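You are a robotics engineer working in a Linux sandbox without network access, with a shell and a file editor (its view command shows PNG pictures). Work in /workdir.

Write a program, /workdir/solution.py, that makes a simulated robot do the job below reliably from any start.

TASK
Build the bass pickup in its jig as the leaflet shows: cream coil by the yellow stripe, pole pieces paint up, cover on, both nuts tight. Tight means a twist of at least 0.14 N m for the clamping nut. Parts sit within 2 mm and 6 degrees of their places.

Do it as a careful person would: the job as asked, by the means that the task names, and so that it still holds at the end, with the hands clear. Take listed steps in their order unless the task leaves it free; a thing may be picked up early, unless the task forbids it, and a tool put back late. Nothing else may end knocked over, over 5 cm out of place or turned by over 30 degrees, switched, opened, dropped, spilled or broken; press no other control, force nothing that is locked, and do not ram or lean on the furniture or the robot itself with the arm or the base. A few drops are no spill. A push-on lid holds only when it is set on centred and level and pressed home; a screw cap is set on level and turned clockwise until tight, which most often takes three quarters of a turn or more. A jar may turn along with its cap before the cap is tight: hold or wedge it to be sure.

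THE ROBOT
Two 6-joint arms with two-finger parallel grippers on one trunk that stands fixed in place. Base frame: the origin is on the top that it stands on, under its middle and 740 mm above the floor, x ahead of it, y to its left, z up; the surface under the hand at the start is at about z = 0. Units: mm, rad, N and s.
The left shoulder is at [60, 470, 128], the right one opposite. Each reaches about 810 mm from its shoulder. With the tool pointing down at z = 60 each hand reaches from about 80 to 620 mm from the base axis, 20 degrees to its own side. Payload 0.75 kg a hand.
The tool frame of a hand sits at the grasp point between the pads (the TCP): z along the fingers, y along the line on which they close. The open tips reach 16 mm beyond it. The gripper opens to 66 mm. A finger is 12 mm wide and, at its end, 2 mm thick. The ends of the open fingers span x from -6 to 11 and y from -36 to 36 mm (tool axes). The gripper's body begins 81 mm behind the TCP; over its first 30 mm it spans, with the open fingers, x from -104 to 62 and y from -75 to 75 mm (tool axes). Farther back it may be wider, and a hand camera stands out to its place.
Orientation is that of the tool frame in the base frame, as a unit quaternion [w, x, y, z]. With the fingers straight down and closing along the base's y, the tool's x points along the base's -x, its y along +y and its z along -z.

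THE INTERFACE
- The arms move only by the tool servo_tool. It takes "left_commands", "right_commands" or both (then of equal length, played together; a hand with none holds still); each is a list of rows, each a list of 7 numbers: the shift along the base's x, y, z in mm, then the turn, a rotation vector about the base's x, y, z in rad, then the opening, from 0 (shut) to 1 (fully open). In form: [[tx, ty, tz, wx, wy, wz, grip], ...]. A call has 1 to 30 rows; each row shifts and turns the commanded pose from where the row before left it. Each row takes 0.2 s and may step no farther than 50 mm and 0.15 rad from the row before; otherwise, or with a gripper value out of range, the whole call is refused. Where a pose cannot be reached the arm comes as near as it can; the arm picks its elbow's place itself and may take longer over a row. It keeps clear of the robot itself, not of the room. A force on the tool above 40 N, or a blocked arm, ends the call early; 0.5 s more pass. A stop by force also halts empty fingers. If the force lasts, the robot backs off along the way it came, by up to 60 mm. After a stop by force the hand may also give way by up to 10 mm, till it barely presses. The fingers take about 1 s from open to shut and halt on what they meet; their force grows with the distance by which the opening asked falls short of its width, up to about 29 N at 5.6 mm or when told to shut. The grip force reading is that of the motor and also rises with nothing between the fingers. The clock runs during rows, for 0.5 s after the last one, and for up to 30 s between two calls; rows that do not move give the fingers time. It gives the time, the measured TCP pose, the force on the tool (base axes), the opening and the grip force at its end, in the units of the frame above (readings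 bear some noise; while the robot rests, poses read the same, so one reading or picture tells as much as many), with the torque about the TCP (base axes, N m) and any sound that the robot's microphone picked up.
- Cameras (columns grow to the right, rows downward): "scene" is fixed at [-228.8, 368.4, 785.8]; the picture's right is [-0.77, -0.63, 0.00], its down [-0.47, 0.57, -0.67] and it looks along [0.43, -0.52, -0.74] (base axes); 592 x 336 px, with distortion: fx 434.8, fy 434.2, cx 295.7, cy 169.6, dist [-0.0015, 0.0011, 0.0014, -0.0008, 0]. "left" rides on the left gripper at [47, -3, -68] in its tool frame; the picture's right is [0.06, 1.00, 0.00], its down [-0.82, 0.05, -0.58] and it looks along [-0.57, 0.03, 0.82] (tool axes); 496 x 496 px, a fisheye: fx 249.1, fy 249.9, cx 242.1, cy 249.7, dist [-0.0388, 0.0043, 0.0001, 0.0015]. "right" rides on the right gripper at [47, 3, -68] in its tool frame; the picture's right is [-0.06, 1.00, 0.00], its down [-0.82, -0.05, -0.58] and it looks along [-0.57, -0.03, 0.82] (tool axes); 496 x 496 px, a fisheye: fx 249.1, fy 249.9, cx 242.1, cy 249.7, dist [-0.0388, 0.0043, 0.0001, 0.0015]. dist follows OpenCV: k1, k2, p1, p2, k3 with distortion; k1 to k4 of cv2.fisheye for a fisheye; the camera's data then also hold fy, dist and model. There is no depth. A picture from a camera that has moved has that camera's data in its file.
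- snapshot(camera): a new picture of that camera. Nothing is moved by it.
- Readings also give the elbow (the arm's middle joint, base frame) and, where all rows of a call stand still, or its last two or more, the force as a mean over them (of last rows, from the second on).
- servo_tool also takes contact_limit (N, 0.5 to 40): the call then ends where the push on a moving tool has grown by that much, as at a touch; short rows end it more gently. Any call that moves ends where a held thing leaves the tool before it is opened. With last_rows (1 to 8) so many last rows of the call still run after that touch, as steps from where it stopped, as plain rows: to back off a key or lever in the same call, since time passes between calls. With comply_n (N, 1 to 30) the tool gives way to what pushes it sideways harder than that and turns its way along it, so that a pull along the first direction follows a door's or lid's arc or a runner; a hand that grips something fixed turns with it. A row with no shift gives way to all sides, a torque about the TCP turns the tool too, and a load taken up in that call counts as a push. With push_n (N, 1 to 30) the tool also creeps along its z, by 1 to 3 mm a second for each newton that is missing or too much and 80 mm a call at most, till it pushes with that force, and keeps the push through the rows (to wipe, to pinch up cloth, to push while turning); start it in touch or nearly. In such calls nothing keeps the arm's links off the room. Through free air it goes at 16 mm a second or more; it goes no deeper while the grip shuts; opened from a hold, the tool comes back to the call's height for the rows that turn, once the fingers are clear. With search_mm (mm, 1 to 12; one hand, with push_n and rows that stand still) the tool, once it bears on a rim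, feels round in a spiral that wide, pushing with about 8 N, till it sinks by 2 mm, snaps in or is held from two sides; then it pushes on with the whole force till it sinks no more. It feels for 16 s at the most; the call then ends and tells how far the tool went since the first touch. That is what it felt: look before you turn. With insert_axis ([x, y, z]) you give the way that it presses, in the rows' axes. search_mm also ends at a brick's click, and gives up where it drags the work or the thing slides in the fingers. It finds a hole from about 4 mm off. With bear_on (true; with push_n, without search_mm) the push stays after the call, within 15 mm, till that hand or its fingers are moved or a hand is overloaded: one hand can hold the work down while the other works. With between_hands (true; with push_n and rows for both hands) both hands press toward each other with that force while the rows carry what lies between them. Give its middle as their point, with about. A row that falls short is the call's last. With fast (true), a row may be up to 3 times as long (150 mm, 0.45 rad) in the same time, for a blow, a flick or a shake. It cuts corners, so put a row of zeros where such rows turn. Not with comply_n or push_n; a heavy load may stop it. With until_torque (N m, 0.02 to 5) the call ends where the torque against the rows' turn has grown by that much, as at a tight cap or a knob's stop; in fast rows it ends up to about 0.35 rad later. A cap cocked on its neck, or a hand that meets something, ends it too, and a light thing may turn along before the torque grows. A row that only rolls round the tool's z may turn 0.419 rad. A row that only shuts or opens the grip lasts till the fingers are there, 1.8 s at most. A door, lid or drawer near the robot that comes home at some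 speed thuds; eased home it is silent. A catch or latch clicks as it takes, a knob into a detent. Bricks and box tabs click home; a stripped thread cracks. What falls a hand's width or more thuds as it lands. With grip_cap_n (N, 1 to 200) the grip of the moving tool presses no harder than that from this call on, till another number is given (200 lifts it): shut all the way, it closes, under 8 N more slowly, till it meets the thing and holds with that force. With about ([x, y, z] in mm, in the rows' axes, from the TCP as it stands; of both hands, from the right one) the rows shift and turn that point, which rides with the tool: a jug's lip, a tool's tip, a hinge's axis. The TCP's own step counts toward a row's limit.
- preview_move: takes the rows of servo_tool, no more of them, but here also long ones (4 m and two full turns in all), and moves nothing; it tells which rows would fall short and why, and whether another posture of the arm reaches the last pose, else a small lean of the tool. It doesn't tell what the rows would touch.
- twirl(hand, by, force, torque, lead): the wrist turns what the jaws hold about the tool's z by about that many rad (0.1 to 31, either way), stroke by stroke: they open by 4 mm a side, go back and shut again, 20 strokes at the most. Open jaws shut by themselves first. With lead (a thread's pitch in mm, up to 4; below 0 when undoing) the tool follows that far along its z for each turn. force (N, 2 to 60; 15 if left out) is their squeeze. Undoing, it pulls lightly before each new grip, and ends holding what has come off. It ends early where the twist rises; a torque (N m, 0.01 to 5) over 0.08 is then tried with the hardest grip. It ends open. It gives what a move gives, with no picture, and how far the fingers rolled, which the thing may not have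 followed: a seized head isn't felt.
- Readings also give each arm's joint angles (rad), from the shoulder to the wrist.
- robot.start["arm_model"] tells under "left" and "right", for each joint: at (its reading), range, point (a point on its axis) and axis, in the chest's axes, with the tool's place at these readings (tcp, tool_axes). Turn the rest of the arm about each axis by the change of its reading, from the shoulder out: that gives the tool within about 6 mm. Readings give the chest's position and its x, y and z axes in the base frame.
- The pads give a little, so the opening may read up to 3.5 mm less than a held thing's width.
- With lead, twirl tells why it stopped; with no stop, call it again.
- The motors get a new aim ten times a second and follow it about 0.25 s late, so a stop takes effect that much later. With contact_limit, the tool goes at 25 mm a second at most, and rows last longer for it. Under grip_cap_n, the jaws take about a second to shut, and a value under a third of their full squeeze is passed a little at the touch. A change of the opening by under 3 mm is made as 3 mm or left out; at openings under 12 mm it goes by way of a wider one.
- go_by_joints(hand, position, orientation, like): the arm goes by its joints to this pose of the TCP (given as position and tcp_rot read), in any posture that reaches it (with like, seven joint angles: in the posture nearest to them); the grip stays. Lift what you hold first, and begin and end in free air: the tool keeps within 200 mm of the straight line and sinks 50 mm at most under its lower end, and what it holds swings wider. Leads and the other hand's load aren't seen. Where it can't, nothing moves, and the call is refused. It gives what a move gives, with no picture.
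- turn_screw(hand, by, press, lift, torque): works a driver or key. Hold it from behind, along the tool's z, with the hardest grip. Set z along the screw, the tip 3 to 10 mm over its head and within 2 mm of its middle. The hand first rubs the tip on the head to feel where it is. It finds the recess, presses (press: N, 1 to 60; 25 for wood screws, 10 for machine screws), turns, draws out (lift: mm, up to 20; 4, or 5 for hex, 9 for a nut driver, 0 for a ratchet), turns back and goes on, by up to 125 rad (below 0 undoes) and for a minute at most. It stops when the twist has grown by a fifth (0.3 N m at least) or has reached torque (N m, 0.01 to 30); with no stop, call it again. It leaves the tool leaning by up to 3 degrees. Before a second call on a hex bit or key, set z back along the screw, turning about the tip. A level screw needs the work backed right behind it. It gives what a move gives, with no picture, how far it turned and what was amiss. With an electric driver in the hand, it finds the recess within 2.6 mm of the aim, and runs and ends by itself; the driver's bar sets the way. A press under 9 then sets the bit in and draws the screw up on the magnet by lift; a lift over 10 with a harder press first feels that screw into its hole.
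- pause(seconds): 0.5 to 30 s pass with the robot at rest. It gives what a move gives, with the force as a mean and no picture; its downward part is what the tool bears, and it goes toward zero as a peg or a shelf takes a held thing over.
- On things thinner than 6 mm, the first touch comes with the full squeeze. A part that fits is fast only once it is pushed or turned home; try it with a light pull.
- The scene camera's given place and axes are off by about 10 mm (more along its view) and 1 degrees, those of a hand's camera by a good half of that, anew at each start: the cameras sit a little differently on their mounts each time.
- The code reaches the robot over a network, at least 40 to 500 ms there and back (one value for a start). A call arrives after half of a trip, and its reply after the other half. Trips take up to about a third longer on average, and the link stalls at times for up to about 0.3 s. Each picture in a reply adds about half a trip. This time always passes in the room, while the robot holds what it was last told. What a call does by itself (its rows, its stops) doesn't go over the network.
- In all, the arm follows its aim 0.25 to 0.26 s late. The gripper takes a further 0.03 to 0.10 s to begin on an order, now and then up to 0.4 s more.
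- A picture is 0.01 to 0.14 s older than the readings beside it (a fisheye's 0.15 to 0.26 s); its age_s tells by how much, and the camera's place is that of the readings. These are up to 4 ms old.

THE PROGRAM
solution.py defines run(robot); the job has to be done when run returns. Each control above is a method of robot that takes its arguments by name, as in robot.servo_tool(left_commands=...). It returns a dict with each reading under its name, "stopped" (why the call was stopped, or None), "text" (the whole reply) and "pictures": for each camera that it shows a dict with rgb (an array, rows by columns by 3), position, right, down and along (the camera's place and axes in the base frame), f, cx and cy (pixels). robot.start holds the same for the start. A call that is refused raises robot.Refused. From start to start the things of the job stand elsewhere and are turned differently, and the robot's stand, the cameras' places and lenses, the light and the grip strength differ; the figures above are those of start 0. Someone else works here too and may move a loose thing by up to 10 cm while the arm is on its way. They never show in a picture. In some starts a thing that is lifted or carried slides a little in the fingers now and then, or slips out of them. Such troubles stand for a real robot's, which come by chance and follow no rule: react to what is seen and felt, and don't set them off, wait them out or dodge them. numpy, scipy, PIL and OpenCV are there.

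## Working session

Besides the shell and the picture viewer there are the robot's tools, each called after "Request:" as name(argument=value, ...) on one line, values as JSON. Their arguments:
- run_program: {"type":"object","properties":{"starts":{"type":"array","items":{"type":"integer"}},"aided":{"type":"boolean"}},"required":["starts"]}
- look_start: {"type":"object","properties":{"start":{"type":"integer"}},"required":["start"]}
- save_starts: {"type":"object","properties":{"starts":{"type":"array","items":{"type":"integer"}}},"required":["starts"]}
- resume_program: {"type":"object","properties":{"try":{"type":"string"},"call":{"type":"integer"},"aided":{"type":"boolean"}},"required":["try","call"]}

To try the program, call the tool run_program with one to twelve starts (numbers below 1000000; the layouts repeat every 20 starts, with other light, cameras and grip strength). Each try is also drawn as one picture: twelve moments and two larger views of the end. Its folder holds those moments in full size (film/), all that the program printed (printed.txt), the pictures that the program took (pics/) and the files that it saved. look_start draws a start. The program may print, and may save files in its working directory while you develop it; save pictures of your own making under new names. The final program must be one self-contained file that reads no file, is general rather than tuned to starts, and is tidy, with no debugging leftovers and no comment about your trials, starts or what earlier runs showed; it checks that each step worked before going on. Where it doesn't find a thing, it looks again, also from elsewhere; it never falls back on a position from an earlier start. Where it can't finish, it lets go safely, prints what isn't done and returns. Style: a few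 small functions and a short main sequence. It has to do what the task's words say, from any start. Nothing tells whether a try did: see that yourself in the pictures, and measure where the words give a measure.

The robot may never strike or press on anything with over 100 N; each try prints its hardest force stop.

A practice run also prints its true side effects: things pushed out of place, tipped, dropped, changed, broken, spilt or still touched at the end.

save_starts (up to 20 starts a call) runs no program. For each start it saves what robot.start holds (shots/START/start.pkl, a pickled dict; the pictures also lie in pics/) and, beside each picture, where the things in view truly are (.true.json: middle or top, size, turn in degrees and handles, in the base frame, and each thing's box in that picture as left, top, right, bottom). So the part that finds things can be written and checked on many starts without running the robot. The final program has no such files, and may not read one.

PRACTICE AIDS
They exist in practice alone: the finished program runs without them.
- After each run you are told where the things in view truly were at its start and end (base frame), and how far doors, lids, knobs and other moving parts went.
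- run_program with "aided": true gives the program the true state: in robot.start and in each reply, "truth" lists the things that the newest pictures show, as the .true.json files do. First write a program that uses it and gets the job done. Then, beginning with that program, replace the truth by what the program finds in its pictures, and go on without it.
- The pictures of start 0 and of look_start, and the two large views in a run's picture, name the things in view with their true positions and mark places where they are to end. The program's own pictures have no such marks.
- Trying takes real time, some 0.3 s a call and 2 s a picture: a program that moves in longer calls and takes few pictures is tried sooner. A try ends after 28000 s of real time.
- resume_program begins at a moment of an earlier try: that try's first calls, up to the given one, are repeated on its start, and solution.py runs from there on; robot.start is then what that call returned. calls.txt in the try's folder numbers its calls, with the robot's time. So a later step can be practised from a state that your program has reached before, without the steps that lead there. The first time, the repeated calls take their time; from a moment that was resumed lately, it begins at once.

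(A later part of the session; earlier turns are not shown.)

```bash
cd /workdir && cat src/e_finding.py src/f_bench.py
```

```text
# ------------------------------------------------- finding things, calibrating

KINDS = {"cream": "coil", "black": "coil", "red": "pole", "blue": "pole"}
ROUND = ("pole", "nut")
REST_HEIGHT = {"jig": 0, "rack": 0, "plate": 14, "coil": 0, "cover": 0}
# How far a pose may be off, in mm and rad along and about its own axes.
FREE = [15, 15, 15, 0.1, 0.1, 0.2]
ON_TABLE = [8, 8, 0.8, 0.005, 0.005, 0.2]
STANDING, LYING = [4, 4, 0.6, 0.004, 0.004, 0.001], [0.8, 4, 4, 0.2, 0.01, 0.001]
ERROR_SIZES = np.r_[np.radians([1, 0.7, 0.7, 2, 2, 1.5, 0.15]), 7, 7, 7, np.radians([0.7] * 3)]

Sight = collections.namedtuple("Sight", "view name fit")


class Thing:
    def __init__(self, kind, place):
        self.kind, self.pose, self.name = kind, place, KINDS.get(kind, kind)
        self.shape, self.done = SHAPES[self.name], False

    @property
    def middle(self):
        return apply(self.pose, self.shape.size * Z / 2)

    @property
    def top(self):
        return apply(self.pose, self.shape.corners)[:, 2].max()

    @property
    def upright(self):
        return self.pose[2, 2] > 0.9

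    def covers(self, point, margin):
        """Whether a point lies over or under the thing."""
        return self.shape.distance(apply(inv(self.pose), [[*point[:2], self.pose[2, 3] + 1]]))[0] < margin


def blobs(mask, least):
    """The pixels (column, row) of each connected patch."""
    count, labels, stats, _ = cv2.connectedComponentsWithStats(mask.astype(np.uint8))
    return [np.argwhere(labels == label)[:, ::-1] for label in range(1, count) if stats[label, 4] >= least]


def colour_masks(view):
    red, blue, light = view.tints()
    masks = {"any": np.hypot(red, blue) > 0.17, "teal": (blue > 0.1) & (blue < 0.35) & (red < -0.05),
             "red": (red > 0.58) & (blue > -0.15), "blue": (blue > 0.34) & (red < 0.15), "nut": (blue < -0.22) & (red > 0.15),
             "bare": (np.hypot(red, blue) > 0.12) | (light < -0.3)}
    return {name: mask & view.usable for name, mask in masks.items()}


def sight_fingers(view):
    """Where the fingers are in the camera frame, which shows how the camera is mounted."""
    shape, usable, view.usable = finger_edges(view.width), view.usable, view.rim
    grey = view.image.mean(2)
    strength = cv2.GaussianBlur(np.minimum(np.hypot(*np.gradient(grey)), 10) * (cv2.erode(grey, np.ones((5, 5))) < 70), (0, 0), 1.5)
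    start = inv(view.arm.nominal_mount)
    offsets = np.array(list(itertools.product(np.arange(-16, 16.1, 1.6), repeat=3)))
    merit = view.sample(view.project(apply(start, shape.points[::2]) + offsets[:, None]), strength).sum(1)
    fits = [view.fit(shape, shift(*offset) @ start, [8, 8, 8, 0.015, 0.015, 0.015]) for offset in offsets[np.argsort(-merit)[:30]]]
    view.usable = usable
    return Sight(view, "fingers", max(fits, key=lambda fit: fit.count))


def sight_flat(view, name, mask, play):
    """Fits of a flat-lying shape to those patches of the mask that have about its size."""
    shape, z, sights = SHAPES[name], REST_HEIGHT[name], []
    size = shape.size
    for pixels in blobs(mask, 120):
        middle, sides, angle = cv2.minAreaRect(np.float32(view.ground(pixels, z + size[2] * 0.6)[:, :2]))
        if not (0.75 < max(sides) / size[1] < 1.3 and -10 < min(sides) - size[0] < 10 + size[2]):
            continue
        start = inv(view.camera) @ shift(*middle, z) @ turn(Z, angle + 90 * (sides[0] > sides[1]))
        fit = max((view.fit(shape, start @ turn(Z, spin) @ shift(x, y), play, (10, 6, 4, 2, 2))
                   for spin in ((0, 180) if name == "jig" else (0,)) for x, y in ((0, 0), (5, 0), (-5, 0), (0, 8), (0, -8))),
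                  key=lambda fit: fit.count)
        if fit.score > 0.72 and fit.count > 0.55 * len(shape.points):
            sights.append(Sight(view, name, fit))
    return sights


def calibrate(arms, jig, sights):
    """Fit both arms' errors and the jig's place to all sights. The jig stays put, and all else lies level."""
    weights = []
    for _, name, fit in sights:
        noise = {"fingers": [0.02] * 3 + [1e-4] * 3, "jig": [0.3] * 3 + [1e-3] * 3}.get(name, [99, 99, 0.4, 1e-3, 1e-3, 9])
        weights.append(np.linalg.cholesky(np.linalg.inv(fit.spread + np.diag(np.square(noise)))).T)

    def misses(x):
        errors, result = dict(zip(arms, x[3:].reshape(-1, 13) * ERROR_SIZES)), [x[3:]]
        cameras = {view: view.arm.true_pose(view.q, errors[view.arm]) @ view.arm.mount(errors[view.arm])
                   for view in {sight.view for sight in sights}}
        for (view, name, fit), weight in zip(sights, weights):
            seen = (view.arm.mount(errors[view.arm]) if name == "fingers" else cameras[view]) @ fit.pose
            known = (np.eye(4) if name == "fingers" else shift(*x[:2]) @ turn(Z, x[2]) if name == "jig"
                     else levelled(seen, REST_HEIGHT[name]))
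            result.append(weight @ between(np.eye(4), inv(seen) @ known))
        return np.concatenate(result)

    start = np.concatenate([jig.pose[:2, 3], [heading(jig.pose[:3, 0])]] + [arm.errors / ERROR_SIZES for arm in arms])
    x = least_squares(misses, start, loss="soft_l1", f_scale=2, ftol=1e-4, max_nfev=25).x
    jig.pose = shift(*x[:2]) @ turn(Z, x[2])
    for arm, errors in zip(arms, x[3:].reshape(-1, 13)):
        arm.errors = errors * ERROR_SIZES
    return misses(x)


COUNTS = {"red": 4, "blue": 4, "nut": 2}
PITS = {"rack": RACK_FLOOR, "coil": 0}
COLOURED = {"pole": (SHAPES["pole"].solids()[1:], 15 * Z), "nut": (SHAPES["nut"].solids(), 18 * Z)}


def lying(name, angle):
    """A pole or a nut on its side, with its middle over the origin and its top end toward the angle."""
    radius, _, length = SHAPES[name].drums[-1]
    return shift(z=min(radius, 11)) @ turn(Z, angle) @ turn(Y, 90) @ shift(z=-length / 2)


def level(things, point):
    """The height of the surface under a point."""
    return max([0] + [thing.pose[2, 3] + high[2] for thing in things for low, high in thing.shape.boxes
                      if (np.abs(apply(inv(thing.pose), point)[:2]) < high[:2]).all()])


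def attitudes(name, flat):
    """The ways in which a pole or a nut can rest, each with the height of the surface there and how odd it is."""
    ways = [np.eye(4), shift(z=SHAPES[name].size[2]) @ turn(X, 180)] + [lying(name, angle) for angle in range(0, 360, 20)]
    levels = {0} | {round(thing.pose[2, 3] + high[2]) for thing in flat for _, high in thing.shape.boxes}
    pits = {(round(thing.pose[2, 3] + PITS[thing.name]), round(thing.top)) for thing in flat if thing.name in PITS and name == "pole"}
    return ([(shift(z=z) @ way, z, 0.12 * (z > 0) + 0.05 * (way[2, 2] < -0.9)) for z in levels for way in ways]
            + [(shift(z=floor), rim, 0) for floor, rim in pits])


def play_of(name, place):
    return ON_TABLE if name not in ROUND else STANDING if abs(place[2, 2]) > 0.9 else LYING


def overlap(view, masks, kind, place):
    """How well a pole or a nut at this place agrees with a view's colours; None if it is out of sight."""
    name, T = KINDS.get(kind, kind), inv(view.camera) @ place
    outlines = [view.project(apply(T, corners)) for corners in COLOURED[name][0]]
    low, high = np.int32(np.vstack(outlines).min(0)) - 4, np.int32(np.vstack(outlines).max(0)) + 6
    window = np.s_[low[1]:high[1], low[0]:high[0]]
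    if low.min() < 0 or high.max() > len(view.rim) or (high - low).max() < 16:
        return None
    mask, usable, drawn = masks[kind][window], view.usable[window], np.zeros((high - low)[::-1], np.uint8)
    for outline in outlines:
        cv2.fillConvexPoly(drawn, cv2.convexHull(np.int32((outline - low) * 8)), 1, shift=3)
    if usable[drawn > 0].mean() < 0.8:
        return None
    bare = view.sample(view.project(apply(T, np.linspace(2 * Z, 7 * Z, 4))), masks["bare"]).mean()
    return (mask & (drawn > 0)).sum() / (mask | (drawn > 0) & usable).sum() * (0.75 + 0.25 * bare)


def spot_small(views, masks, kind, ground, flat, known):
    """The poles of one colour, or the nuts, whose places agree with all views and are not known yet."""
    name, found = KINDS.get(kind, kind), [(np.inf, place) for place in known]
    shape, centre, rests = SHAPES[name], COLOURED[name][1], attitudes(name, flat)

    def agreement(place):
        scores = [overlap(view, masks[view], kind, place) for view in views]
        scores = sorted((score for score in scores if score is not None), reverse=True)
        count = max(2, round(0.6 * len(scores)))
        return sum(scores[:count]) / count

    patches = [(view, pixels) for view in views for pixels in blobs(masks[view][kind], 12 if name == "pole" else 60)]
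    for view, pixels in sorted(patches, key=lambda patch: -len(patch[1])):
        pixel = pixels.mean(0)[None]
        spot = view.ground(pixel, 12)[0]
        area = len(pixels) * np.sum((spot - view.camera[:3, 3]) ** 2) / view.focal.prod()
        if area > {"pole": 400, "nut": 1200}[name] or ground.room(spot[None])[0] < 2 or any(
                np.linalg.norm(view.ground(pixel, other[2])[0] - other) < shape.size[0] / 2 + 4
                for other in (apply(T, centre) for _, T in found)):
            continue
        middles = {z: view.ground(pixel, z)[0] for z in {apply(rest, centre)[2].round() for rest, _, _ in rests}}
        levels = {z: level(flat, middle) for z, middle in middles.items()}
        places = [(shift(*(middles[z] - apply(rest, centre))[:2]) @ rest, odd) for rest, surface, odd in rests
                  for z in [apply(rest, centre)[2].round()] if abs(levels[z] - surface) < 1.5]
        choices = []
        for score, place, odd in sorted(((agreement(T) - odd, T, odd) for T, odd in places), key=lambda choice: -choice[0])[:5]:
            if score > 0.33:
                fit = view.fit(shape, inv(view.camera) @ place, play_of(name, place), (5, 3, 2, 2))
                choices.append((agreement(view.camera @ fit.pose) + 0.3 * fit.score - odd, view.camera @ fit.pose))
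        score, place = max(choices, key=lambda choice: choice[0], default=(0, None))
        if score > 0.63 and all(np.linalg.norm(apply(place, centre) - apply(T, centre)) > shape.size[0] for _, T in found):
            found.append((score, place))
    return [Thing(kind, place) for _, place in sorted(found, key=lambda choice: -choice[0])[len(known):COUNTS[kind]]]


def spot_flat(views, masks):
    """The rack, the baseplate, the coils and the cover, each from the view that shows it best."""
    things = []
    sights = [sight for view in views for name in ("rack", "plate", "cover", "coil")
              for sight in sight_flat(view, name, masks[view]["any"], [8, 8, 2, 0.02, 0.02, 0.2])]
    for view, name, fit in sorted(sights, key=lambda sight: np.linalg.norm(sight.fit.pose[:3, 3]) / sight.fit.score ** 4):
        fit, kind = view.fit(SHAPES[name], fit.pose, ON_TABLE, (2,)), name
        if name == "coil":
            face = view.project(apply(fit.pose, [(0, y, COIL_TOP) for y in (-19, 0, 19)]))
            kind = "cream" if np.median(view.sample(face, view.tints()[2])) > 0.25 else "black"
        thing = Thing(kind, levelled(view.camera @ fit.pose, REST_HEIGHT[name]))
        if not any(other.covers(thing.middle, 5) for other in things):
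            things.append(thing)
    return things


class Ground:
    """A map of what stands ahead of the robot and is too big to be a part: the leaflet and the mat's rim."""

    CELL, CORNER, SIZE = 4.0, np.array([180, -700]), (150, 350)

    def __init__(self):
        self.cells = np.c_[np.argwhere(np.ones(self.SIZE)) * self.CELL + self.CORNER, np.zeros(np.prod(self.SIZE))]
        self.open, self.distance = self.cells[:, 0] < 200, np.full(self.SIZE, 999.0)

    def add(self, views, masks, things):
        for view in views:
            seen = apply(inv(view.camera), self.cells)
            bare = cv2.morphologyEx(np.uint8(view.usable & ~masks[view]["any"] & (view.tints()[2] > -0.8)),
                                    cv2.MORPH_OPEN, np.ones((7, 7), np.uint8))
            shown = view.sample(view.project(seen).reshape(*self.SIZE, 2), bare).ravel() > 0.9
            self.open |= shown & (np.linalg.norm(seen, axis=1) < 600)
        for thing in things:
            self.open |= thing.shape.distance(apply(inv(thing.pose), self.cells + thing.pose[2, 3] * Z)) < 14
        taken = cv2.morphologyEx(np.uint8(~self.open).reshape(self.SIZE), cv2.MORPH_OPEN,
                                 cv2.getStructuringElement(cv2.MORPH_ELLIPSE, (15, 15)))
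        labels = cv2.connectedComponents(taken)[1]
        taken &= np.isin(labels, labels[-1])
        self.distance = self.CELL * (cv2.distanceTransform(1 - taken, cv2.DIST_L2, 5) - cv2.distanceTransform(taken, cv2.DIST_L2, 5))

    def room(self, points):
        """How far points lie from those things, which lean back as the leaflet does."""
        feet = points[:, :2] - 0.45 * points[:, 2:] * [1, 0]
        index = np.int32(np.round((feet - self.CORNER) / self.CELL))
        inside = np.clip(index, 0, np.subtract(self.SIZE, 1))
        return self.distance[inside[:, 0], inside[:, 1]] + self.CELL * np.maximum(-index[:, 0], 0)


# ------------------------------------------------------- the bench as a whole

SURVEY = [(200, 380, 190, 0), (160, 230, 190, -100), (170, 230, 190, 170), (190, 230, 190, 0), (190, 60, 190, 0)]
FAR_SURVEY = [(330, 130, 170, 20), (350, 300, 170, -20)]
JIG_VIEWS = [(30, 110, 0, 0), (60, 110, -90, 0), (20, 110, -45, 15), (20, 110, 80, -15), (30, 120, 20, -20)]


class Bench:
    """Both arms and what is known of the things on the table."""

    def __init__(self, robot):
        self.robot, self.arms = robot, [Arm(robot, hand) for hand in ("left", "right")]
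        self.bodies, self.ground, self.things, self.jig = robot_bodies(self.arms), Ground(), [], None
        self.working, self.mishaps = self.arms[0], []  # the arm in use; tool poses at which this step went wrong

    def look(self, arm):
        return View(arm, self.robot.snapshot(camera=arm.hand)["pictures"][arm.hand])

    def margins(self, T, width, things=()):
        """The gripper's distance at T from the table and each obstacle, in units of the least that feels safe."""
        points = gripper_points(width)
        safe, points = 2 + 0.1 * (16 - points[:, 2]), apply(T, points)
        near = [(thing.shape, thing.pose) for thing in things if np.linalg.norm(thing.pose[:3, 3] - T[:3, 3]) < 300]
        gaps = [points[:, 2], self.ground.room(points)] + [shape.distance(apply(inv(place), points))
                                                           for shape, place in self.bodies + near]
        return (np.array(gaps) / safe).min(1)

    def lowest(self, arm, T):
        """The height of the lowest point of the gripper and its load."""
        load = [] if arm.held is None else [apply(arm.load, arm.held.shape.corners)]
        return apply(T, np.vstack([gripper_points(arm.opening)] + load))[:, 2].min()

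    def above(self, arm, T, extra=0):
        """T, raised till the gripper and its load pass over everything on the table."""
        floor = max([STUD_TOP] + [thing.top for thing in self.things if thing is not arm.held]) + 14 + extra
        return shift(z=max(floor - self.lowest(arm, T), 0)) @ T

    def routes(self, arm, goal):
        """Ways to the goal posture as lists of postures: up, across and down, the low and direct ones first."""
        for extra in (0, 25, 60):
            over = [arm.solve(self.above(arm, arm.true_pose(q), extra), q) for q in (arm.q, goal)]
            if any(q is None for q in over):
                continue
            yield [*over, goal]
            for x, y in ((220, 220), (260, 300)):
                hub = [arm.solve(pose(T[:3, :3], (x, arm.side * y, T[2, 3])), q) for q in over for T in [arm.true_pose(q)]]
                if all(q is not None for q in hub):
                    yield [over[0], *hub, over[1], goal]

    def travel(self, arm, T):
        """Take the tool, and what it holds, to T by a way that keeps clear of everything."""
        goal, best = arm.posture(T), (0.3, None)
        for route in self.routes(arm, goal) if goal is not None else ():
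            legs = [arm.line(a, b) for a, b in zip([arm.q] + route, route)]
            if any(leg is None for leg in legs):
                continue
            across = [arm.true_pose(q) for leg in legs[1:-1] for q in leg][:-1]
            room = min([min(self.margins(P, arm.opening)[1:].min(), 4 - (self.above(arm, P) - P)[2, 3] / 2) for P in across], default=4)
            best = max(best, (room, legs), key=lambda option: option[0])
            if room > 2:
                break
        if best[1] is None:
            raise Trouble("no clear way leads to a pose")
        for leg in best[1]:
            if np.abs(leg[-1] - arm.q).max() > 0.012 and arm.follow(leg, rest=1):
                raise Trouble("the arm met something on its way")

    def park(self, arm):
        self.travel(arm, shift(230, arm.side * 400, 220) @ DOWN)

    def use(self, arm):
        """Get the other arm out of this one's way."""
        self.working, other = arm, self.arms[1 - self.arms.index(arm)]
        if other.side * other.tool[1, 3] < 380 or other.tool[2, 3] < 190:
            self.park(other)

    def safe(self, arm, T):
        return self.margins(T, arm.opening, self.things).min() > 1.5 and arm.posture(T) is not None

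    def views(self, arm, poses):
        """Pictures from as many of the tool poses as can be reached safely."""
        self.use(arm)
        views = []
        for T in poses:
            if self.safe(arm, T):
                self.travel(arm, T)
                arm.send([], rest=3)
                views.append(self.look(arm))
        return views

    def survey(self, arm, stations, twist=0):
        return self.views(arm, [shift(x, arm.side * y, z) @ turn(Z, arm.side * angle + twist) @ DOWN for x, y, z, angle in stations])

    def take_stock(self, views, middle=np.zeros(3), radius=np.inf):
        """Replace what is known of the loose things round a point with what these views show."""
        def within(thing):
            return np.linalg.norm((thing.middle - middle)[:2]) < radius

        masks = {view: colour_masks(view) for view in views}
        self.things = [thing for thing in self.things if thing.done or not within(thing)]
        for thing in spot_flat(views, masks):
            if within(thing) and not any(other.name == thing.name and other.covers(thing.middle, 5) for other in self.things):
                self.things.append(thing)
        flat = [thing for thing in self.things if thing.name not in ROUND]
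        self.ground.add(views, masks, flat)
        for kind in COUNTS:
            known = [thing.pose for thing in self.things if thing.kind == kind]
            self.things += filter(within, spot_small(views, masks, kind, self.ground, flat, known))
        for thing in self.things:
            thing.done |= thing.name == "rack"

    def inspect(self, point, radius):
        """Look at a place from all sides, as close by as is safe, and take stock there."""
        arm = min(self.arms, key=lambda arm: np.linalg.norm(point - arm.points[0]))
        arm.opening, poses = FULL_OPENING, []
        for angle in (-80, 0, 80, 160):
            options = []
            for share in (0, 0.2, 0.4, 0.6):
                x, y = point[:2] + share * ([230, arm.side * 230] - point[:2])
                away = [x, y] - arm.points[0, :2]
                options.append(shift(x, y, 75 + 0.4 * radius + 60 * share) @ turn(Z, heading(away)) @ shift(-10)
                               @ turn(Y, -np.clip((np.linalg.norm(away) - 480) / 4, 0, 30)) @ turn(Z, angle) @ DOWN)
            poses += [T for T in options if self.safe(arm, T)][:1]
        self.take_stock(self.views(arm, poses), point, radius)

    def search(self, twist):
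        """Look over the whole table again."""
        self.take_stock([view for arm in self.arms for view in self.survey(arm, SURVEY + FAR_SURVEY, twist)])

    def explore(self):
        """Find the jig, calibrate both arms on it and take stock of the parts."""
        for arm in self.arms:
            arm.anchor()
            arm.move(shift(230, *arm.tool[1:3, 3]) @ DOWN)
        views, sights = [], []
        for arm in self.arms:
            own = self.survey(arm, SURVEY)
            sights.append(max((sight_fingers(view) for view in own[-3:]), key=lambda sight: sight.fit.count))
            arm.errors[7:] = between(np.eye(4), inv(arm.nominal_mount @ sights[-1].fit.pose))
            for twist in (None, 40, -40):
                own += [] if twist is None else self.survey(arm, SURVEY, twist)
                seen = self.sight_jig(own)
                if seen:
                    break
            else:
                raise Trouble("the jig is nowhere to be seen")
            best = max(seen, key=lambda sight: sight.fit.count)
            self.jig = Thing("jig", levelled(best.view.camera @ best.fit.pose, 0))
            x, y = self.jig.pose[:2, 3]
            close = self.views(arm, [shift(x, y + arm.side * side, z) @ turn(Z, arm.side * angle) @ turn(Y, -lean) @ DOWN
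                                     for side, z, angle, lean in JIG_VIEWS])
            sights += seen + self.sight_jig(close)
            views += own + close
        calibrate(self.arms, self.jig, sights)
        for view in views:
            view.update()
        self.ground.add(views, {view: colour_masks(view) for view in views}, [self.jig])
        views += [view for arm in self.arms[::-1] for view in self.survey(arm, FAR_SURVEY)]
        for view in views:
            mask = colour_masks(view)["any"]
            sights += [Sight(view, name, view.fit(SHAPES[name], sight.fit.pose, FREE, (2,))) for name in ("rack", "plate", "cover")
                       for sight in sight_flat(view, name, mask, [8, 8, 3, 0.02, 0.02, 0.2]) if sight.fit.score > 0.82]
        calibrate(self.arms, self.jig, sights)
        for view in views:
            view.update()
        self.jig.done, self.things = True, [self.jig]
        self.take_stock(views)
        for plate in [thing for thing in self.things if thing.name == "plate"]:
            self.things.append(Thing("stand", levelled(plate.pose, 0)))
            self.things[-1].done = True

    @staticmethod
    def sight_jig(views):
        for view in views:
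            view.update()
        return [sight for view in views for sight in sight_flat(view, "jig", colour_masks(view)["teal"], FREE)]
```

```bash
cd /workdir && cat src/g_plans.py src/i_main.py dev_main.py harness.py why.py show.py edit.py build.sh
```

```text
# ------------------------------------------------------------- choosing grips

GRIP_WIDTH = {"plate": 57, "cover": 57, "coil": 18, "pole": 9, "nut": 22}
GRIP_OPENING = {"plate": 66, "cover": 66, "coil": 34, "pole": 22, "nut": 38}
LET_GO = 7
DETOUR = 20  # the cost of setting a part down and taking it anew
TIP_HEIGHT = {"plate": -4, "cover": 7, "coil": 3}
# For each angle between the tool and a round thing's axis: the height of the grip and how far the tips go past it.
ROUND_GRIPS = {"pole": {0: (17, 3.5), 10: (17, 3), 20: (17, 2.5), 30: (17, 2), 40: (10, 0.3), 90: (11, 3), 135: (11, 0.3)},
               "nut": {0: (25, 5), 15: (25, 4), 45: (25, 4), 90: (25, 6), 135: (22, 4)}}

Move = collections.namedtuple("Move", "cost arm grip source target")


def grips(name, angles):
    """Tool poses in a thing's frame at these angles to its axis, each with a cost for leaning."""
    if name not in ROUND:
        return [((lean / 10) ** 2, shift(z=TIP_HEIGHT[name] + abs(lean) / 12) @ turn(X, lean) @ turn(Z, 90) @ DOWN @ shift(-3, 0, -16))
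                for lean in (0, 15, -15, 30, -30)]
    return [((angle / 10) ** 2 * (angle < 35), shift(z=height) @ turn(Y, -angle) @ turn(Z, flip) @ DOWN
             @ shift(-3, 0, depth - 16))
            for angle, (height, depth) in ROUND_GRIPS[name].items() if angles[0] <= angle <= angles[1] for flip in (0, 180)[:1 + (angle > 0)]]


def spun(thing, place, angles):
    """A thing's pose turned about the vertical through its middle."""
    middle = apply(place, thing.shape.size * Z / 2)
    return [shift(*middle) @ turn(Z, angle) @ shift(*-middle) @ place for angle in angles]


def alike(thing, place):
    """The poses that can't be told from this one."""
    if thing.name not in ROUND:
        return spun(thing, place, (0, 180))
    return spun(thing, place, range(0, 360, 15)) if abs(place[2, 2]) > 0.9 else [place]


def easiest(bench, arm, thing, places, grip, opening):
    """Of these places of a thing, the one at which the grip is least awkward, with its cost."""
    others, best = [other for other in bench.things if other is not thing], (np.inf, None)
    reaches = [np.linalg.norm(apply(place @ grip, -200 * Z)[:2] - arm.points[0, :2]) for place in places]
    for place, reach in zip(places, reaches):
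        far = (max(reach - 490, 0) / 20) ** 2 + (max(230 - reach, 0) / 20) ** 2
        if reach > 600 or far > best[0]:
            continue
        margins = bench.margins(place @ grip, opening, others)
        cost = far + np.sum(np.maximum(3 - margins[1:], 0) ** 2) + (1 + (place @ grip)[0, 0]) / 10
        cost += 10 * sum(np.linalg.norm(between(place @ grip, T) / [15, 15, 200, 0.4, 0.4, 0.6]) < 1 for T in bench.mishaps)
        q = arm.posture(place @ grip) if margins[0] > 0 and margins[1:].min() > 0.4 and cost < best[0] else None
        if q is not None:
            cost += np.sum(np.square([max(0.6 - q[4], 0) * 6, max(abs(q[5]) - 2.5, 0) * 3, q[5] / 4]))
            best = min(best, (cost, place), key=lambda option: option[0])
    return best


def best_move(bench, thing, sources, targets, angles):
    """The least awkward way to take a thing at one of the sources and put it at one of the targets."""
    best = Move(np.inf, *[None] * 4)
    for cost, grip in sorted(grips(thing.name, angles), key=lambda option: option[0]):
        for arm in bench.arms if cost < best.cost else ():
            taking, source = easiest(bench, arm, thing, sources, grip, GRIP_OPENING[thing.name])
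            if cost + taking < best.cost:
                putting, target = easiest(bench, arm, thing, targets, grip, GRIP_WIDTH[thing.name] + LET_GO)
                best = min(best, Move(cost + taking + putting, arm, grip, source, target), key=lambda move: move.cost)
    return best


def free_spots(bench, thing, near):
    """Places on the table with room for a thing, those closest to near first."""
    spots = np.array([(x, y, 5.0) for x in range(130, 420, 40) for y in range(-320, 321, 40)])
    obstacles = bench.bodies + [(other.shape, other.pose) for other in bench.things if other is not thing]
    room = np.min([bench.ground.room(spots) - 20] + [shape.distance(apply(inv(place), spots)) for shape, place in obstacles], 0)
    spots = spots[room > thing.shape.size.max() / 2 + 25]
    return [shift(x, y) for x, y, _ in sorted(spots, key=lambda spot: np.linalg.norm(spot - near))]


def next_move(bench, thing, seat):
    """A part's move into its seat, or else to a free spot and an attitude from which it gets there more easily."""
    sources, seats, seating = alike(thing, thing.pose), alike(thing, seat), (0, 0 if thing.name == "nut" else 30)
    best = best_move(bench, thing, sources, seats, seating) if thing.upright else Move(np.inf, *[None] * 4)
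    for spot in free_spots(bench, thing, (seat[:3, 3] + thing.middle) / 2)[:24]:
        standing = spun(thing, spot, range(0, 360, 15))
        onward = DETOUR + (best_move(bench, thing, standing, seats, seating).cost if best.cost > DETOUR else 0)
        if onward < best.cost:
            first = best_move(bench, thing, sources, standing, (0, 30) if thing.upright else (35, 50))
            best = min(best, first._replace(cost=first.cost + onward), key=lambda move: move.cost)
        if onward + DETOUR < best.cost and thing.name in ROUND and not thing.upright:
            second = best_move(bench, thing, spun(thing, spot @ lying(thing.name, 0), range(0, 360, 30)), standing, (35, 50))
            first = best_move(bench, thing, sources, [second.source], (90, 135)) if second.arm else second
            best = min(best, first._replace(cost=first.cost + second.cost + onward + DETOUR), key=lambda move: move.cost)
    return best


def unload(bench, arm):
    """Rise clear, and set down what the hand still holds the way it lay before."""
    if not holding(arm):
        bench.things = [thing for thing in bench.things if thing is not arm.held]
        arm.held = None
        return let_go(bench, arm)
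    thing, corners = arm.held, apply(arm.source, arm.held.shape.corners)
    rest = shift(*-corners.mean(0)[:2], -corners[:, 2].min()) @ arm.source
    places = [T for spot in free_spots(bench, thing, arm.tool[:3, 3])[:10] for T in spun(thing, spot @ rest, range(0, 360, 45))]
    place = easiest(bench, arm, thing, places, inv(arm.taken), GRIP_WIDTH[thing.name] + LET_GO)[1]
    put_down(bench, arm, arm.source if place is None or thing.name == "plate" else place)


def recover(bench, step, twist):
    """After a mishap: empty the hand and look round the spot, then everywhere if no part for the step is there."""
    bench.mishaps.append(bench.working.tool)
    unload(bench, bench.working)
    bench.inspect(bench.working.tool[:3, 3], 130)
    if not any(thing.kind == step.kind and not thing.done for thing in bench.things):
        bench.search(twist)


def persist(bench, step):
    """Do a step, trying anew after each mishap."""
    bench.mishaps = []
    for twist in (None, 0, 40, -40, 80, -80, 20):
        try:
            if twist is not None:
                recover(bench, step, twist)
            return build(bench, step)
        except Trouble as trouble:
            last = trouble
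            log("TROUBLE", trouble)
    raise last


def withdraw(bench):
    """Let go of whatever is held and take both hands away from the work."""
    for action in (lambda: holding(bench.working) and unload(bench, bench.working), lambda: let_go(bench, bench.working),
                   lambda: bench.park(bench.working)):
        try:
            action()
        except Trouble as trouble:
            print("While withdrawing:", trouble)


def run(robot):
    bench, steps = Bench(robot), make_steps()
    try:
        bench.explore()
        while steps:
            persist(bench, steps[0])
            steps.pop(0)
    except Trouble as trouble:
        print(f"Stopped because {trouble}. Not built in:", ", ".join(step.kind for step in steps))
    withdraw(bench)
import sys; sys.path.insert(0,'/workdir')
import harness, lib
harness.instrument()
def run(robot):
    lib.run(harness.Proxy(robot))
import sys,time,pickle,os,copy; sys.path.insert(0,'/workdir')
import lib
from lib import *
np.set_printoptions(precision=2,suppress=True,linewidth=200)
class Proxy:
    def __init__(s,robot,n=0): s.robot=robot; s.start=robot.start; s.Refused=robot.Refused; s.n=n; s.truth=None; s.last=None
    def __getattr__(s,name):
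        f=getattr(s.robot,name)
        def call(**k):
            r=f(**k); s.n+=1; s.truth=r.get('truth',s.truth)
            if r.get('stopped') and 'torque grew' not in r['stopped']: print(f'  [{s.n}]',r['stopped'][11:80])
            if name=='snapshot': s.last=r
            return r
        return call
def checkpoint(b,name):
    r=b.robot; b.robot=None
    for a in b.arms: a.robot=None
    pickle.dump((b,r.n),open(f'ck_{name}.pkl','wb')); b.robot=r
    for a in b.arms: a.robot=r
    log('checkpoint',name,'call',r.n)
def restore(robot,path):
    b,n=pickle.load(open('/workdir/runs/'+path,'rb')); b.robot=Proxy(robot,n)
    for a in b.arms: a.robot=b.robot
    for a in b.arms: a.clockwise=np.eye(6)[5]*np.sign(a.axes[5]@a.flange[:3,2])
    for t in b.things: t.shape=SHAPES[t.name]
    return b
def describe(b): print(' '.join(f"{t.kind}{'' if t.upright else '~'}{t.middle[:2].round().astype(int).tolist()}".replace(' ','') for t in b.things))
LOG=[]
def keep(b,arm,tag):
    r=b.robot.snapshot(camera=arm.hand); pic=r['pictures'][arm.hand]
    LOG.append(dict(tag=tag,hand=arm.hand,q=arm.q.copy(),width=arm.width,pic=pic,truth=r.get('truth'),errors=arm.errors.copy(),
        grip=arm.load,taken=getattr(arm,'taken',None),held=None if arm.held is None else b.things.index(arm.held),things=[(t.kind,t.pose.copy(),t.done) for t in b.things]))
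    pickle.dump(LOG.pop(),open('log.pkl','ab')); keep.n+=1; LINES.append(''); open('log.txt','a').write(f'[{keep.n-1}] '); return View(arm,pic)
keep.n=0
def relive(b,e):
    a=b.arms[e['hand']=='right']; a.q=e['q']; a.width=e['width']; a.errors=e['errors']; a.load=e['grip']; a.taken=e.get('taken'); b.things=[]
    for k,T,d in e['things']: b.things.append(Thing(k,T)); b.things[-1].done=d
    b.jig=b.things[0]; a.held=None if e['held'] is None else b.things[e['held']]
    return a,View(a,e['pic'])
def six(T):
    d=between(np.eye(4),T); return np.r_[d[:3],np.degrees(d[3:])]
def spy():
    def look(b,arm): return keep(b,arm,f'{b.robot.n}')
    Bench.look=look
def truth_line(T,kind=None):
    return ' '.join(f"{t['name'].replace(' ','_')}{np.round(t['centre']).astype(int).tolist()}t{round(t.get('tilt',0))}".replace(' ','') for t in T or [] if 'centre' in t and (kind is None or kind in t['name']))
def instrument():
    spy(); build,recover,explore,inspect,search=lib.build,lib.recover,Bench.explore,Bench.inspect,Bench.search
    def stock(b): log('STOCK',' '.join(f"{t.kind}{'' if t.upright else '~'}{t.middle.round().astype(int).tolist()}".replace(' ','') for t in b.things if not t.done))
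    def b2(b,step):
        build(b,step); checkpoint(b,f"s{sum(t.done for t in b.things)-4}")
    def r2(b,step,twist):
        print('T',step.kind,b.robot.n,LINES[-1][8:70]); checkpoint(b,f't{b.robot.n}'); recover(b,step,twist)
    def e2(b): explore(b); stock(b); checkpoint(b,'explored')
    def i2(b,p,r): inspect(b,p,r); stock(b)
    def s2(b,t): search(b,t); stock(b)
    lib.build,lib.recover,Bench.explore,Bench.inspect,Bench.search=b2,r2,e2,i2,s2
from show import *
def why(path,kind,angles):
    b=bench(path); b.mishaps=[]
    for th in [t for t in b.things if t.kind==kind and not t.done]:
        print(path,th.kind,th.middle,th.pose[:3,2],'room',b.ground.room(th.middle[None]))
        others=[o for o in b.things if o is not th]; names=['table','leaflet','foot','tube','baseL','baseR']
        rows=[]
        for c,g in grips(th.name,angles):
            for P in alike(th,th.pose):
                T=P@g; m=b.margins(T,GRIP_OPENING[th.name],others); near=[o.kind for o in others if np.linalg.norm(o.pose[:3,3]-T[:3,3])<300]
                k=m[1:].argmin()+1; rows.append((min(m[1:].min(),9*np.sign(m[0])),f"z{T[:3,2]} x{T[:3,0]} table {m[0]:.1f} worst {(names+near)[k]} {m[k]:.1f} {[a.posture(T) is not None for a in b.arms]}"))
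        for r in sorted(rows,reverse=True)[:5]: print('   ',r[1])
if __name__=='__main__':
    why('048_start5/ck_t733.pkl','nut',(35,135)); why('048_start10/ck_t627.pkl','nut',(35,135)); why('048_start9/ck_t121.pkl','cream',(0,30)); why('048_start13/ck_s9.pkl','red',(0,30))
import sys
from harness import *
from tools import save,grid,flip
from off import overlay
class R: start=None; Refused=Exception
def bench(path='016_start0/ck_explored.pkl'):
    b=restore(R,path)
    for a in b.arms: a.load=None
    return b
def logof(run):
    f=open(f'/workdir/runs/{run}/log.pkl','rb'); L=[]
    while f.peek(1): e=pickle.load(f); L+=e if isinstance(e,list) else [e]
    return L
if __name__=='__main__':
    L=logof(sys.argv[1]); idx=[int(i) for i in sys.argv[2].split(',')]; ims=[]
    for i in idx:
        im=flip(L[i]['pic']['rgb']); cv2.putText(im,f"{i} {L[i]['tag']}",(4,16),0,.55,(255,255,0),1,cv2.LINE_AA); ims.append(im)
    save('s',grid(ims,min(3,len(ims))))
def crop(v,rgb,P,extra=None,r=45,sc=5):
    c=v.project(apply(inv(v.camera),[P]))[0]
    M=np.array([[-sc,0,(c[0]+r)*sc],[0,-sc,(c[1]+r)*sc]],float)
    im=cv2.warpAffine(rgb,M,(2*r*sc,2*r*sc),flags=cv2.INTER_CUBIC)
    if extra is not None and len(extra):
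        for p in v.project(apply(inv(v.camera),extra)): cv2.circle(im,tuple(np.int32((M@[*p,1])*16).tolist()),22,(255,0,255),-1,cv2.LINE_AA,4)
    return im
def shown(v,shape,T):
    eye=apply(inv(T),v.camera[:3,3]); P,_=shape.edges(eye); return apply(T,P[~shape.hides(eye,P)])
def gam(im,g=.6): return (255*(im/255.)**g).astype(np.uint8)
def sub(path, old, new, count=1):
    path='/workdir/src/'+path; s=open(path).read(); assert old in s, (path, old); open(path,'w').write(s.replace(old,new,count))
def swap(path, start, end, new):
    path='/workdir/src/'+path; s=open(path).read(); a=s.index(start); b=s.index(end,a+1) if end else len(s); open(path,'w').write(s[:a]+new+s[b:])
cd /workdir; cat src/[a-z]_*.py > lib.py
```

```bash
cd /workdir && cat src/h_handling.py
```

```text
# -------------------------------------------------------- taking and putting

# How far a thing's pose may be off (mm, rad; in its own frame) in the fingers, and once built in.
IN_HAND = {"flat": [0.3, 4, 4, 0.1, 0.003, 0.004], "pole": [3, 0.03, 0.05, 0.002, 0.004, 0.001], "nut": [3, 0.03, 0.5, 0.002, 0.02, 0.001]}
SHOULDER, WRIST = np.eye(6)[1], np.array([0, 0, 0, 1, 1, 0])
DIP = 4.0
THREAD_TOP, TURNING_HEIGHT = 38.0, 69.5  # where a nut's foot meets the thread; where the fingertips just clear the cover
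SNUG, TIGHT = 0.15, 0.22  # twists (N m): the one asked for, and that one with the wrist's own friction on top
NIP = 1.0  # a hard stroke (rad)
SEATED = [[0.7, 0.7, 3, 0.03, 0.03, 0.02], [0.5, 0.5, 3, 0.004, 0.004, 0.001]]
JIG_PLAY, BUILT_IN = [5, 5, 3, 0.004, 0.004, 0.03], [1, 1, 0.1, 0.002, 0.002, 0.02]


def refit(bench, view, thing, start, play, reaches=(8, 5, 3, 2, 2)):
    """Fit a thing near start, in the base frame, minding what else stands in the view."""
    to_camera, held = inv(view.camera), view.arm.held
    if held is not None:
        held.pose = view.tool @ view.arm.load
    others = [(other.shape, to_camera @ other.pose) for other in bench.things
              if other is not thing and np.linalg.norm(other.middle - thing.middle) < 130]
    fit = view.fit(thing.shape, to_camera @ start, play, reaches, others)
    return fit._replace(pose=view.camera @ fit.pose)


def track(bench, arm, thing):
    """Make sure that a loose thing still is where it was, and correct its pose."""
    view = bench.look(arm)
    starts = [shift(x, y) @ thing.pose for x, y in ((0, 0), (4, 0), (-4, 0), (0, 4), (0, -4))]
    fit = max((refit(bench, view, thing, start, play_of(thing.name, start)) for start in starts), key=lambda fit: fit.count)
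    log("track", thing.kind, fit, thing.pose)
    there = fit.score > 0.6 and fit.count > 0.3 * len(thing.shape.points)
    if thing.name in ROUND:
        there = fit.score > 0.4 and (overlap(view, colour_masks(view), thing.kind, fit.pose) or 0) > 0.45
    if not there:
        raise Trouble(f"the {thing.name} is no longer where it was")
    thing.pose = fit.pose


def take(bench, thing, plan):
    """Grip a loose thing as planned."""
    arm, thing.pose = plan.arm, plan.source
    bench.use(arm)
    arm.opening = GRIP_OPENING[thing.name]
    bench.travel(arm, bench.above(arm, thing.pose @ plan.grip))
    arm.send([], rest=2)
    track(bench, arm, thing)
    tips = apply(thing.pose @ plan.grip, finger_slices(arm.opening, 1, 2)[0])[:, 2].min()
    arm.settle(shift(z=thing.top + 4 - tips) @ thing.pose @ plan.grip, within=1, tries=3)
    track(bench, arm, thing)
    if arm.settle(thing.pose @ plan.grip, within=0.5, tries=4) > 2.5:
        raise Trouble(f"the fingers did not get down round the {thing.name}")
    arm.set_jaws(0)
    if abs(arm.width + 1 - GRIP_WIDTH[thing.name]) > 2:
        raise Trouble(f"the fingers missed the {thing.name}")
    arm.held, arm.load = thing, squared(inv(arm.tool) @ thing.pose, inv(plan.grip))
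    arm.taken, arm.source = arm.load, thing.pose


def squared(load, planned):
    """A pose in the tool frame, centred and lined up as the pads do it."""
    step = between(planned, load) * [1, 0, 1, 0, 1, 0]
    return shift(*step[:3]) @ pose(motion(step)[:3, :3] @ planned[:3, :3], planned[:3, 3])


def holding(arm):
    return arm.held is not None and arm.width > GRIP_WIDTH[arm.held.name] - 4


def measure_load(view):
    """Measure how the thing lies in the fingers. Gives whether that is still about as it was taken."""
    arm, usable = view.arm, view.usable
    thing = arm.held
    if not holding(arm):
        raise Trouble(f"the {thing.name} slipped out of the fingers")
    view.usable = view.rim if thing.name == "pole" else usable
    start, play = inv(arm.mount()) @ arm.taken, IN_HAND.get(thing.name, IN_HAND["flat"])
    fit = view.fit(thing.shape, start, play)
    view.usable = usable
    log("load", thing.kind, fit, start)
    arm.load = arm.mount() @ fit.pose if fit.score > 0.3 else arm.taken
    return fit.score > 0.3


def look_with_load(bench, arm):
    view = bench.look(arm)
    if not measure_load(view):
        raise Trouble(f"the {arm.held.name} has shifted in the fingers")
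    return view


def let_go(bench, arm):
    """Open the fingers a little and rise clear."""
    if arm.held is not None:
        arm.held.pose = arm.tool @ arm.load
    arm.held = None
    arm.set_jaws(min(max(arm.width + 1 + LET_GO, 16), FULL_OPENING))
    arm.move(bench.above(arm, arm.tool), rest=4)


def lower(arm, T, floor):
    """Sink toward T in short steps, till the tool is at most floor above it or is held up. Gives its height over T."""
    aim = height = (arm.tool - T)[2, 3]
    while aim > floor and height - aim < 3.5:
        aim = max(aim - 5.5, floor)
        arm.move(shift(z=aim) @ T, rest=3)
        height = (arm.tool - T)[2, 3]
        log("  lower", round(aim, 1), (arm.tool - T)[:3, 3])
    return height


def put_down(bench, arm, target):
    """Set the held thing on the table."""
    bench.travel(arm, bench.above(arm, target @ inv(arm.load)))
    arm.send([], rest=2)
    measure_load(bench.look(arm))
    arm.settle(shift(z=5) @ target @ inv(arm.load), within=1, tries=3)
    lower(arm, target @ inv(arm.load), -1.5)
    thing = arm.held
    let_go(bench, arm)
    thing.pose = shift(*(thing.pose - target)[:2, 3]) @ target


def swung(arm, q, z):
    """The posture q with the shoulder alone turned to put the tool at the height z."""
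    return q + SHOULDER * (z - arm.true_pose(q)[2, 3]) / arm.chain(q)[1][2, 1]


def line_up(arm, T):
    """Hover so that the shoulder's arc, the arm's steadiest move, leads down through T."""
    hover = arm.true_pose(swung(arm, arm.nearby(T), T[2, 3] + 3.5))
    for count in range(8):
        miss = (arm.true_pose(swung(arm, arm.q, T[2, 3])) - T)[:2, 3]
        if np.linalg.norm(miss) < 0.25 + 0.05 * count and abs((arm.tool - hover)[2, 3]) < 2:
            break
        arm.settle(hover, within=0, tries=1)
    log("  lined up", count, miss, (arm.tool - T)[2, 3])


def dip(arm, T):
    """Swing down a little past T, where a part meets its opening, and stir it there till it sinks. Gives whether it did."""
    leads = arm.leads(arm.q)
    command = swung(arm, arm.q, T[2, 3] - DIP) + np.where(SHOULDER, leads[1], leads.mean(0))
    arm.send([command], rest=3)
    log("  dip", (arm.tool - T)[:3, 3], np.array(arm.reply[arm.hand + "_ft_force"]))
    sideways = np.linalg.pinv(arm.chain(arm.q)[1][:2] * WRIST)
    for radius in (1.5, 2.2, 2.9, 3.6):
        if (arm.tool - T)[2, 3] < 1.5 - DIP:
            break
        arm.send([command + sideways @ (radius * way[:2]) for way in circle(9)], rest=2)
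        log("  stir", radius, (arm.tool - T)[:3, 3], np.array(arm.reply[arm.hand + "_ft_force"]))
    return (arm.tool - T)[2, 3] < 1.5 - DIP


def wind(arm, angle, height=None, **options):
    """Roll the wrist alone, clockwise, the shoulder bearing down toward a height if one is given. Gives why it stopped, or None."""
    leads = arm.leads(arm.q)
    command = arm.q + leads.mean(0) if height is None else swung(arm, arm.q, height) + np.where(SHOULDER, leads[1], leads.mean(0))
    return arm.send([command + arm.clockwise * part for part in np.linspace(0, angle, int(abs(angle) / 0.135) + 2)[1:]], **options)


def roll_span(bench, arm):
    """The least and the greatest roll that the wrist reaches from here with the gripper clear of the surroundings."""
    ends = []
    for way in BOTH:
        q, step = arm.q, 0.2 * way * arm.clockwise
        while way * (q @ arm.clockwise) < 2.6 and bench.margins(arm.true_pose(q + step), arm.opening)[1:].min() > 1:
            q = q + step
        ends.append(q @ arm.clockwise)
    return ends


def twist(arm):
    return arm.reply[arm.hand + "_ft_torque"][2]


def grip_head(arm, axis, roll):
    """Open the fingers, roll the wrist to this angle and grip the nut's head afresh."""
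    def upright():
        return shift(*axis) @ turn(Z, heading(-arm.tool[:3, 0])) @ DOWN

    arm.set_jaws(GRIP_WIDTH["nut"] + 10)
    arm.settle(upright(), within=3, tries=2)
    wind(arm, roll - arm.roll)
    arm.settle(upright(), within=0.8, tries=3)
    arm.set_jaws(0)
    if abs(arm.width + 1 - GRIP_WIDTH["nut"]) > 2:
        raise Trouble("the nut is not on its stud")


def nip_up(arm):
    """Turn on in small steps past a whole flat of the head, so that the nut takes all the twist that the pads can give.

    Gives the greatest twist read (N m)."""
    command, twists = arm.q + arm.leads(arm.q).mean(0), [0]
    for angle in np.linspace(0, NIP, 9)[1:]:
        if arm.send([command + arm.clockwise * angle]) or arm.tool[2, 3] < TURNING_HEIGHT - 2.5:
            break
        twists.append(twist(arm))
    log("  nip", np.array(twists), arm.tool[:3, 3], arm.width)
    return max(twists)


def screw_down(bench, arm, stud):
    """Turn a nut that sits on its stud down, stroke by stroke, till it is tight."""
    axis, (first, last), turned, peaks = np.r_[stud[:2], TURNING_HEIGHT], roll_span(bench, arm), 0, [0]
    while turned < 80 and last - first > NIP:
        if peaks[-1] < SNUG:
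            grip_head(arm, axis + 2 * (turned < 14) * Z, first)
            stopped = False
            while arm.roll < last - 0.2 and not stopped:
                stopped = wind(arm, min(last - arm.roll, 1.6), TURNING_HEIGHT, until_torque=0.08) or twist(arm) > SNUG
            turned += arm.roll - first
            log("  stroke", round(turned, 1), arm.tool[:3, 3], twist(arm), arm.width, bool(stopped), arm.reply[arm.hand + "_ft_force"])
            if not stopped:
                continue
        grip_head(arm, axis + 2 * Z, min(arm.roll, last - NIP))
        peaks.append(nip_up(arm))
        turned += 3 * NIP
        if sum(peak >= TIGHT for peak in peaks) >= 2 or min(peaks[-5:]) >= SNUG:
            return
    raise Trouble("the nut does not get tight")


# ------------------------------------------------------------------ building

Step = collections.namedtuple("Step", "kind seat base entry")


def make_steps():
    """The leaflet's steps: the part, its seat in the jig, what carries it, and how high above its seat it first meets that."""
    deck = BLOCK_TOP + PLATE_TOP
    sides = {"cream": -COIL_X, "black": COIL_X}
    return ([Step("plate", shift(z=BLOCK_TOP), ["jig"], STUD_TOP - BLOCK_TOP)]
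            + [Step(coil, shift(x, 0, deck), ["plate"], 7) for coil, x in sides.items()]
            + [Step(paint, shift(sides[coil], y, deck), [coil], COIL_TOP) for paint, coil in (("blue", "black"), ("red", "cream"))
               for y in HOLE_YS]
            + [Step("cover", shift(z=deck), ["jig", "cream", "black"], STUD_TOP - deck)]
            + [Step("nut", shift(0, end * STUD_Y, THREAD_TOP), ["jig"], STUD_TOP - THREAD_TOP) for end in BOTH])


def sight_seat(bench, view, step):
    """How the seat, as this view shows it, lies off the place where it is expected: a list of one, or of none."""
    fit = refit(bench, view, bench.jig, bench.jig.pose, JIG_PLAY)
    log("jig", "", fit, bench.jig.pose)
    if fit.count < 15 or fit.score < 0.6:
        return []
    drift, offsets = fit.pose @ inv(bench.jig.pose), []
    for thing in bench.things:
        if thing is bench.jig and "jig" in step.base:
            offsets.append(between(thing.pose @ step.seat, drift @ thing.pose @ step.seat))
        elif thing.done and thing.kind in step.base:
            fit = refit(bench, view, thing, drift @ thing.pose, BUILT_IN, (4, 3, 2, 2))
            log("base", thing.kind, fit, drift @ thing.pose)
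            carried = (fit.pose if fit.score > 0.55 and fit.count > 25 else drift @ thing.pose) @ inv(thing.pose)
            offsets.append(between(bench.jig.pose @ step.seat, carried @ bench.jig.pose @ step.seat))
    return [np.mean(offsets, 0)]


def aim(bench, arm, step, target):
    """Bring the held part right over its seat. Gives the tool pose at which it is seated."""
    wide, offsets = GRIP_WIDTH[arm.held.name] > 30, []
    for sides in ((70, 50), (-70, -50)) if wide else ((0,),):
        poses = [bench.above(arm, target @ shift(side) @ inv(arm.load)) for side in sides]
        for T in [T for T in poses if not wide or arm.posture(T) is not None and bench.margins(T, arm.width).min() > 1][:1]:
            bench.travel(arm, T)
            arm.send([], rest=2)
            offsets += sight_seat(bench, look_with_load(bench, arm), step)
    seat = displaced(target, np.mean(offsets or [np.zeros(6)], 0))
    bench.travel(arm, bench.above(arm, seat @ inv(arm.load)))
    arm.settle(shift(z=step.entry + 4) @ seat @ inv(arm.load), within=0.6, tries=2)
    view = look_with_load(bench, arm)
    offsets = offsets if wide else sight_seat(bench, view, step) or offsets
    if not offsets:
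        raise Trouble("the jig can't be made out")
    return displaced(target, np.mean(offsets, 0)) @ inv(arm.load)


def insert(bench, arm, step, target):
    """Lower the held part into its seat. Gives where its foot has got to."""
    for _ in range(3):
        T = aim(bench, arm, step, target)
        line_up(arm, shift(z=step.entry) @ T)
        if dip(arm, shift(z=step.entry) @ T):
            T[:2, 3] = arm.tool[:2, 3]
            if lower(arm, T, -2.5) < 3.5:
                return apply(T @ arm.load, np.zeros(3))
        arm.move(bench.above(arm, arm.tool))
    raise Trouble(f"the {arm.held.name} would not go into its seat")


def choose(bench, step):
    """The part that serves a step best, and its next move."""
    parts = [thing for thing in bench.things if thing.kind == step.kind and not thing.done]
    plans = [(part, next_move(bench, part, bench.jig.pose @ step.seat)) for part in [part for part in parts if part.upright] or parts]
    part, plan = min(plans, key=lambda option: option[1].cost, default=(None, None))
    if plan is None or plan.arm is None:
        raise Trouble(f"no {step.kind} part is in sight and in reach")
    return part, plan


def fetch(bench, step):
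    """Get a part for this step into a hand, the right way up. Gives the move that seats it."""
    for _ in range(4):
        part, plan = choose(bench, step)
        if not part.upright:
            bench.inspect(part.middle, 25)
            part, plan = choose(bench, step)
        log("FETCH", step.kind, plan.arm.hand, round(plan.cost, 1), part.middle, part.pose[:3, 2], "to", plan.target[:3, 3], "lean", round(np.degrees(np.arccos(-(plan.source @ plan.grip)[2, 2]))))
        take(bench, part, plan)
        if bench.jig.covers(plan.target[:3, 3], 0):
            return plan
        put_down(bench, plan.arm, plan.target)
    raise Trouble(f"the {step.kind} part could not be brought into a good position")


def check_seated(bench, arm, step, part):
    """See from above that a part sits where it should."""
    view = bench.look(arm)
    jig = refit(bench, view, bench.jig, bench.jig.pose, JIG_PLAY)
    seat = jig.pose @ inv(bench.jig.pose) @ part.pose
    fit = refit(bench, view, part, seat, SEATED[part.name in ROUND], (5, 3, 2, 2))
    off = np.linalg.norm(apply(fit.pose, part.shape.corners) - apply(seat, part.shape.corners), axis=1).max()
    log("seated", part.kind, fit, seat)
    log("   off", off, "jig", jig.score, jig.count, overlap(view, colour_masks(view), part.kind, fit.pose) if part.name in ROUND else "")
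    if fit.score < 0.5 or off > (4 if part.name in ROUND else 2.8):
        raise Trouble(f"the {part.name} does not sit in its place")


def build(bench, step):
    """Do one step of the leaflet."""
    plan = fetch(bench, step)
    arm, part = plan.arm, plan.arm.held
    foot = insert(bench, arm, step, plan.target)
    if part.name == "nut":
        arm.held = None
        screw_down(bench, arm, foot)
    let_go(bench, arm)
    part.pose = shift(z=-5 * (part.name == "nut")) @ plan.target
    check_seated(bench, arm, step, part)
    part.done = True
```

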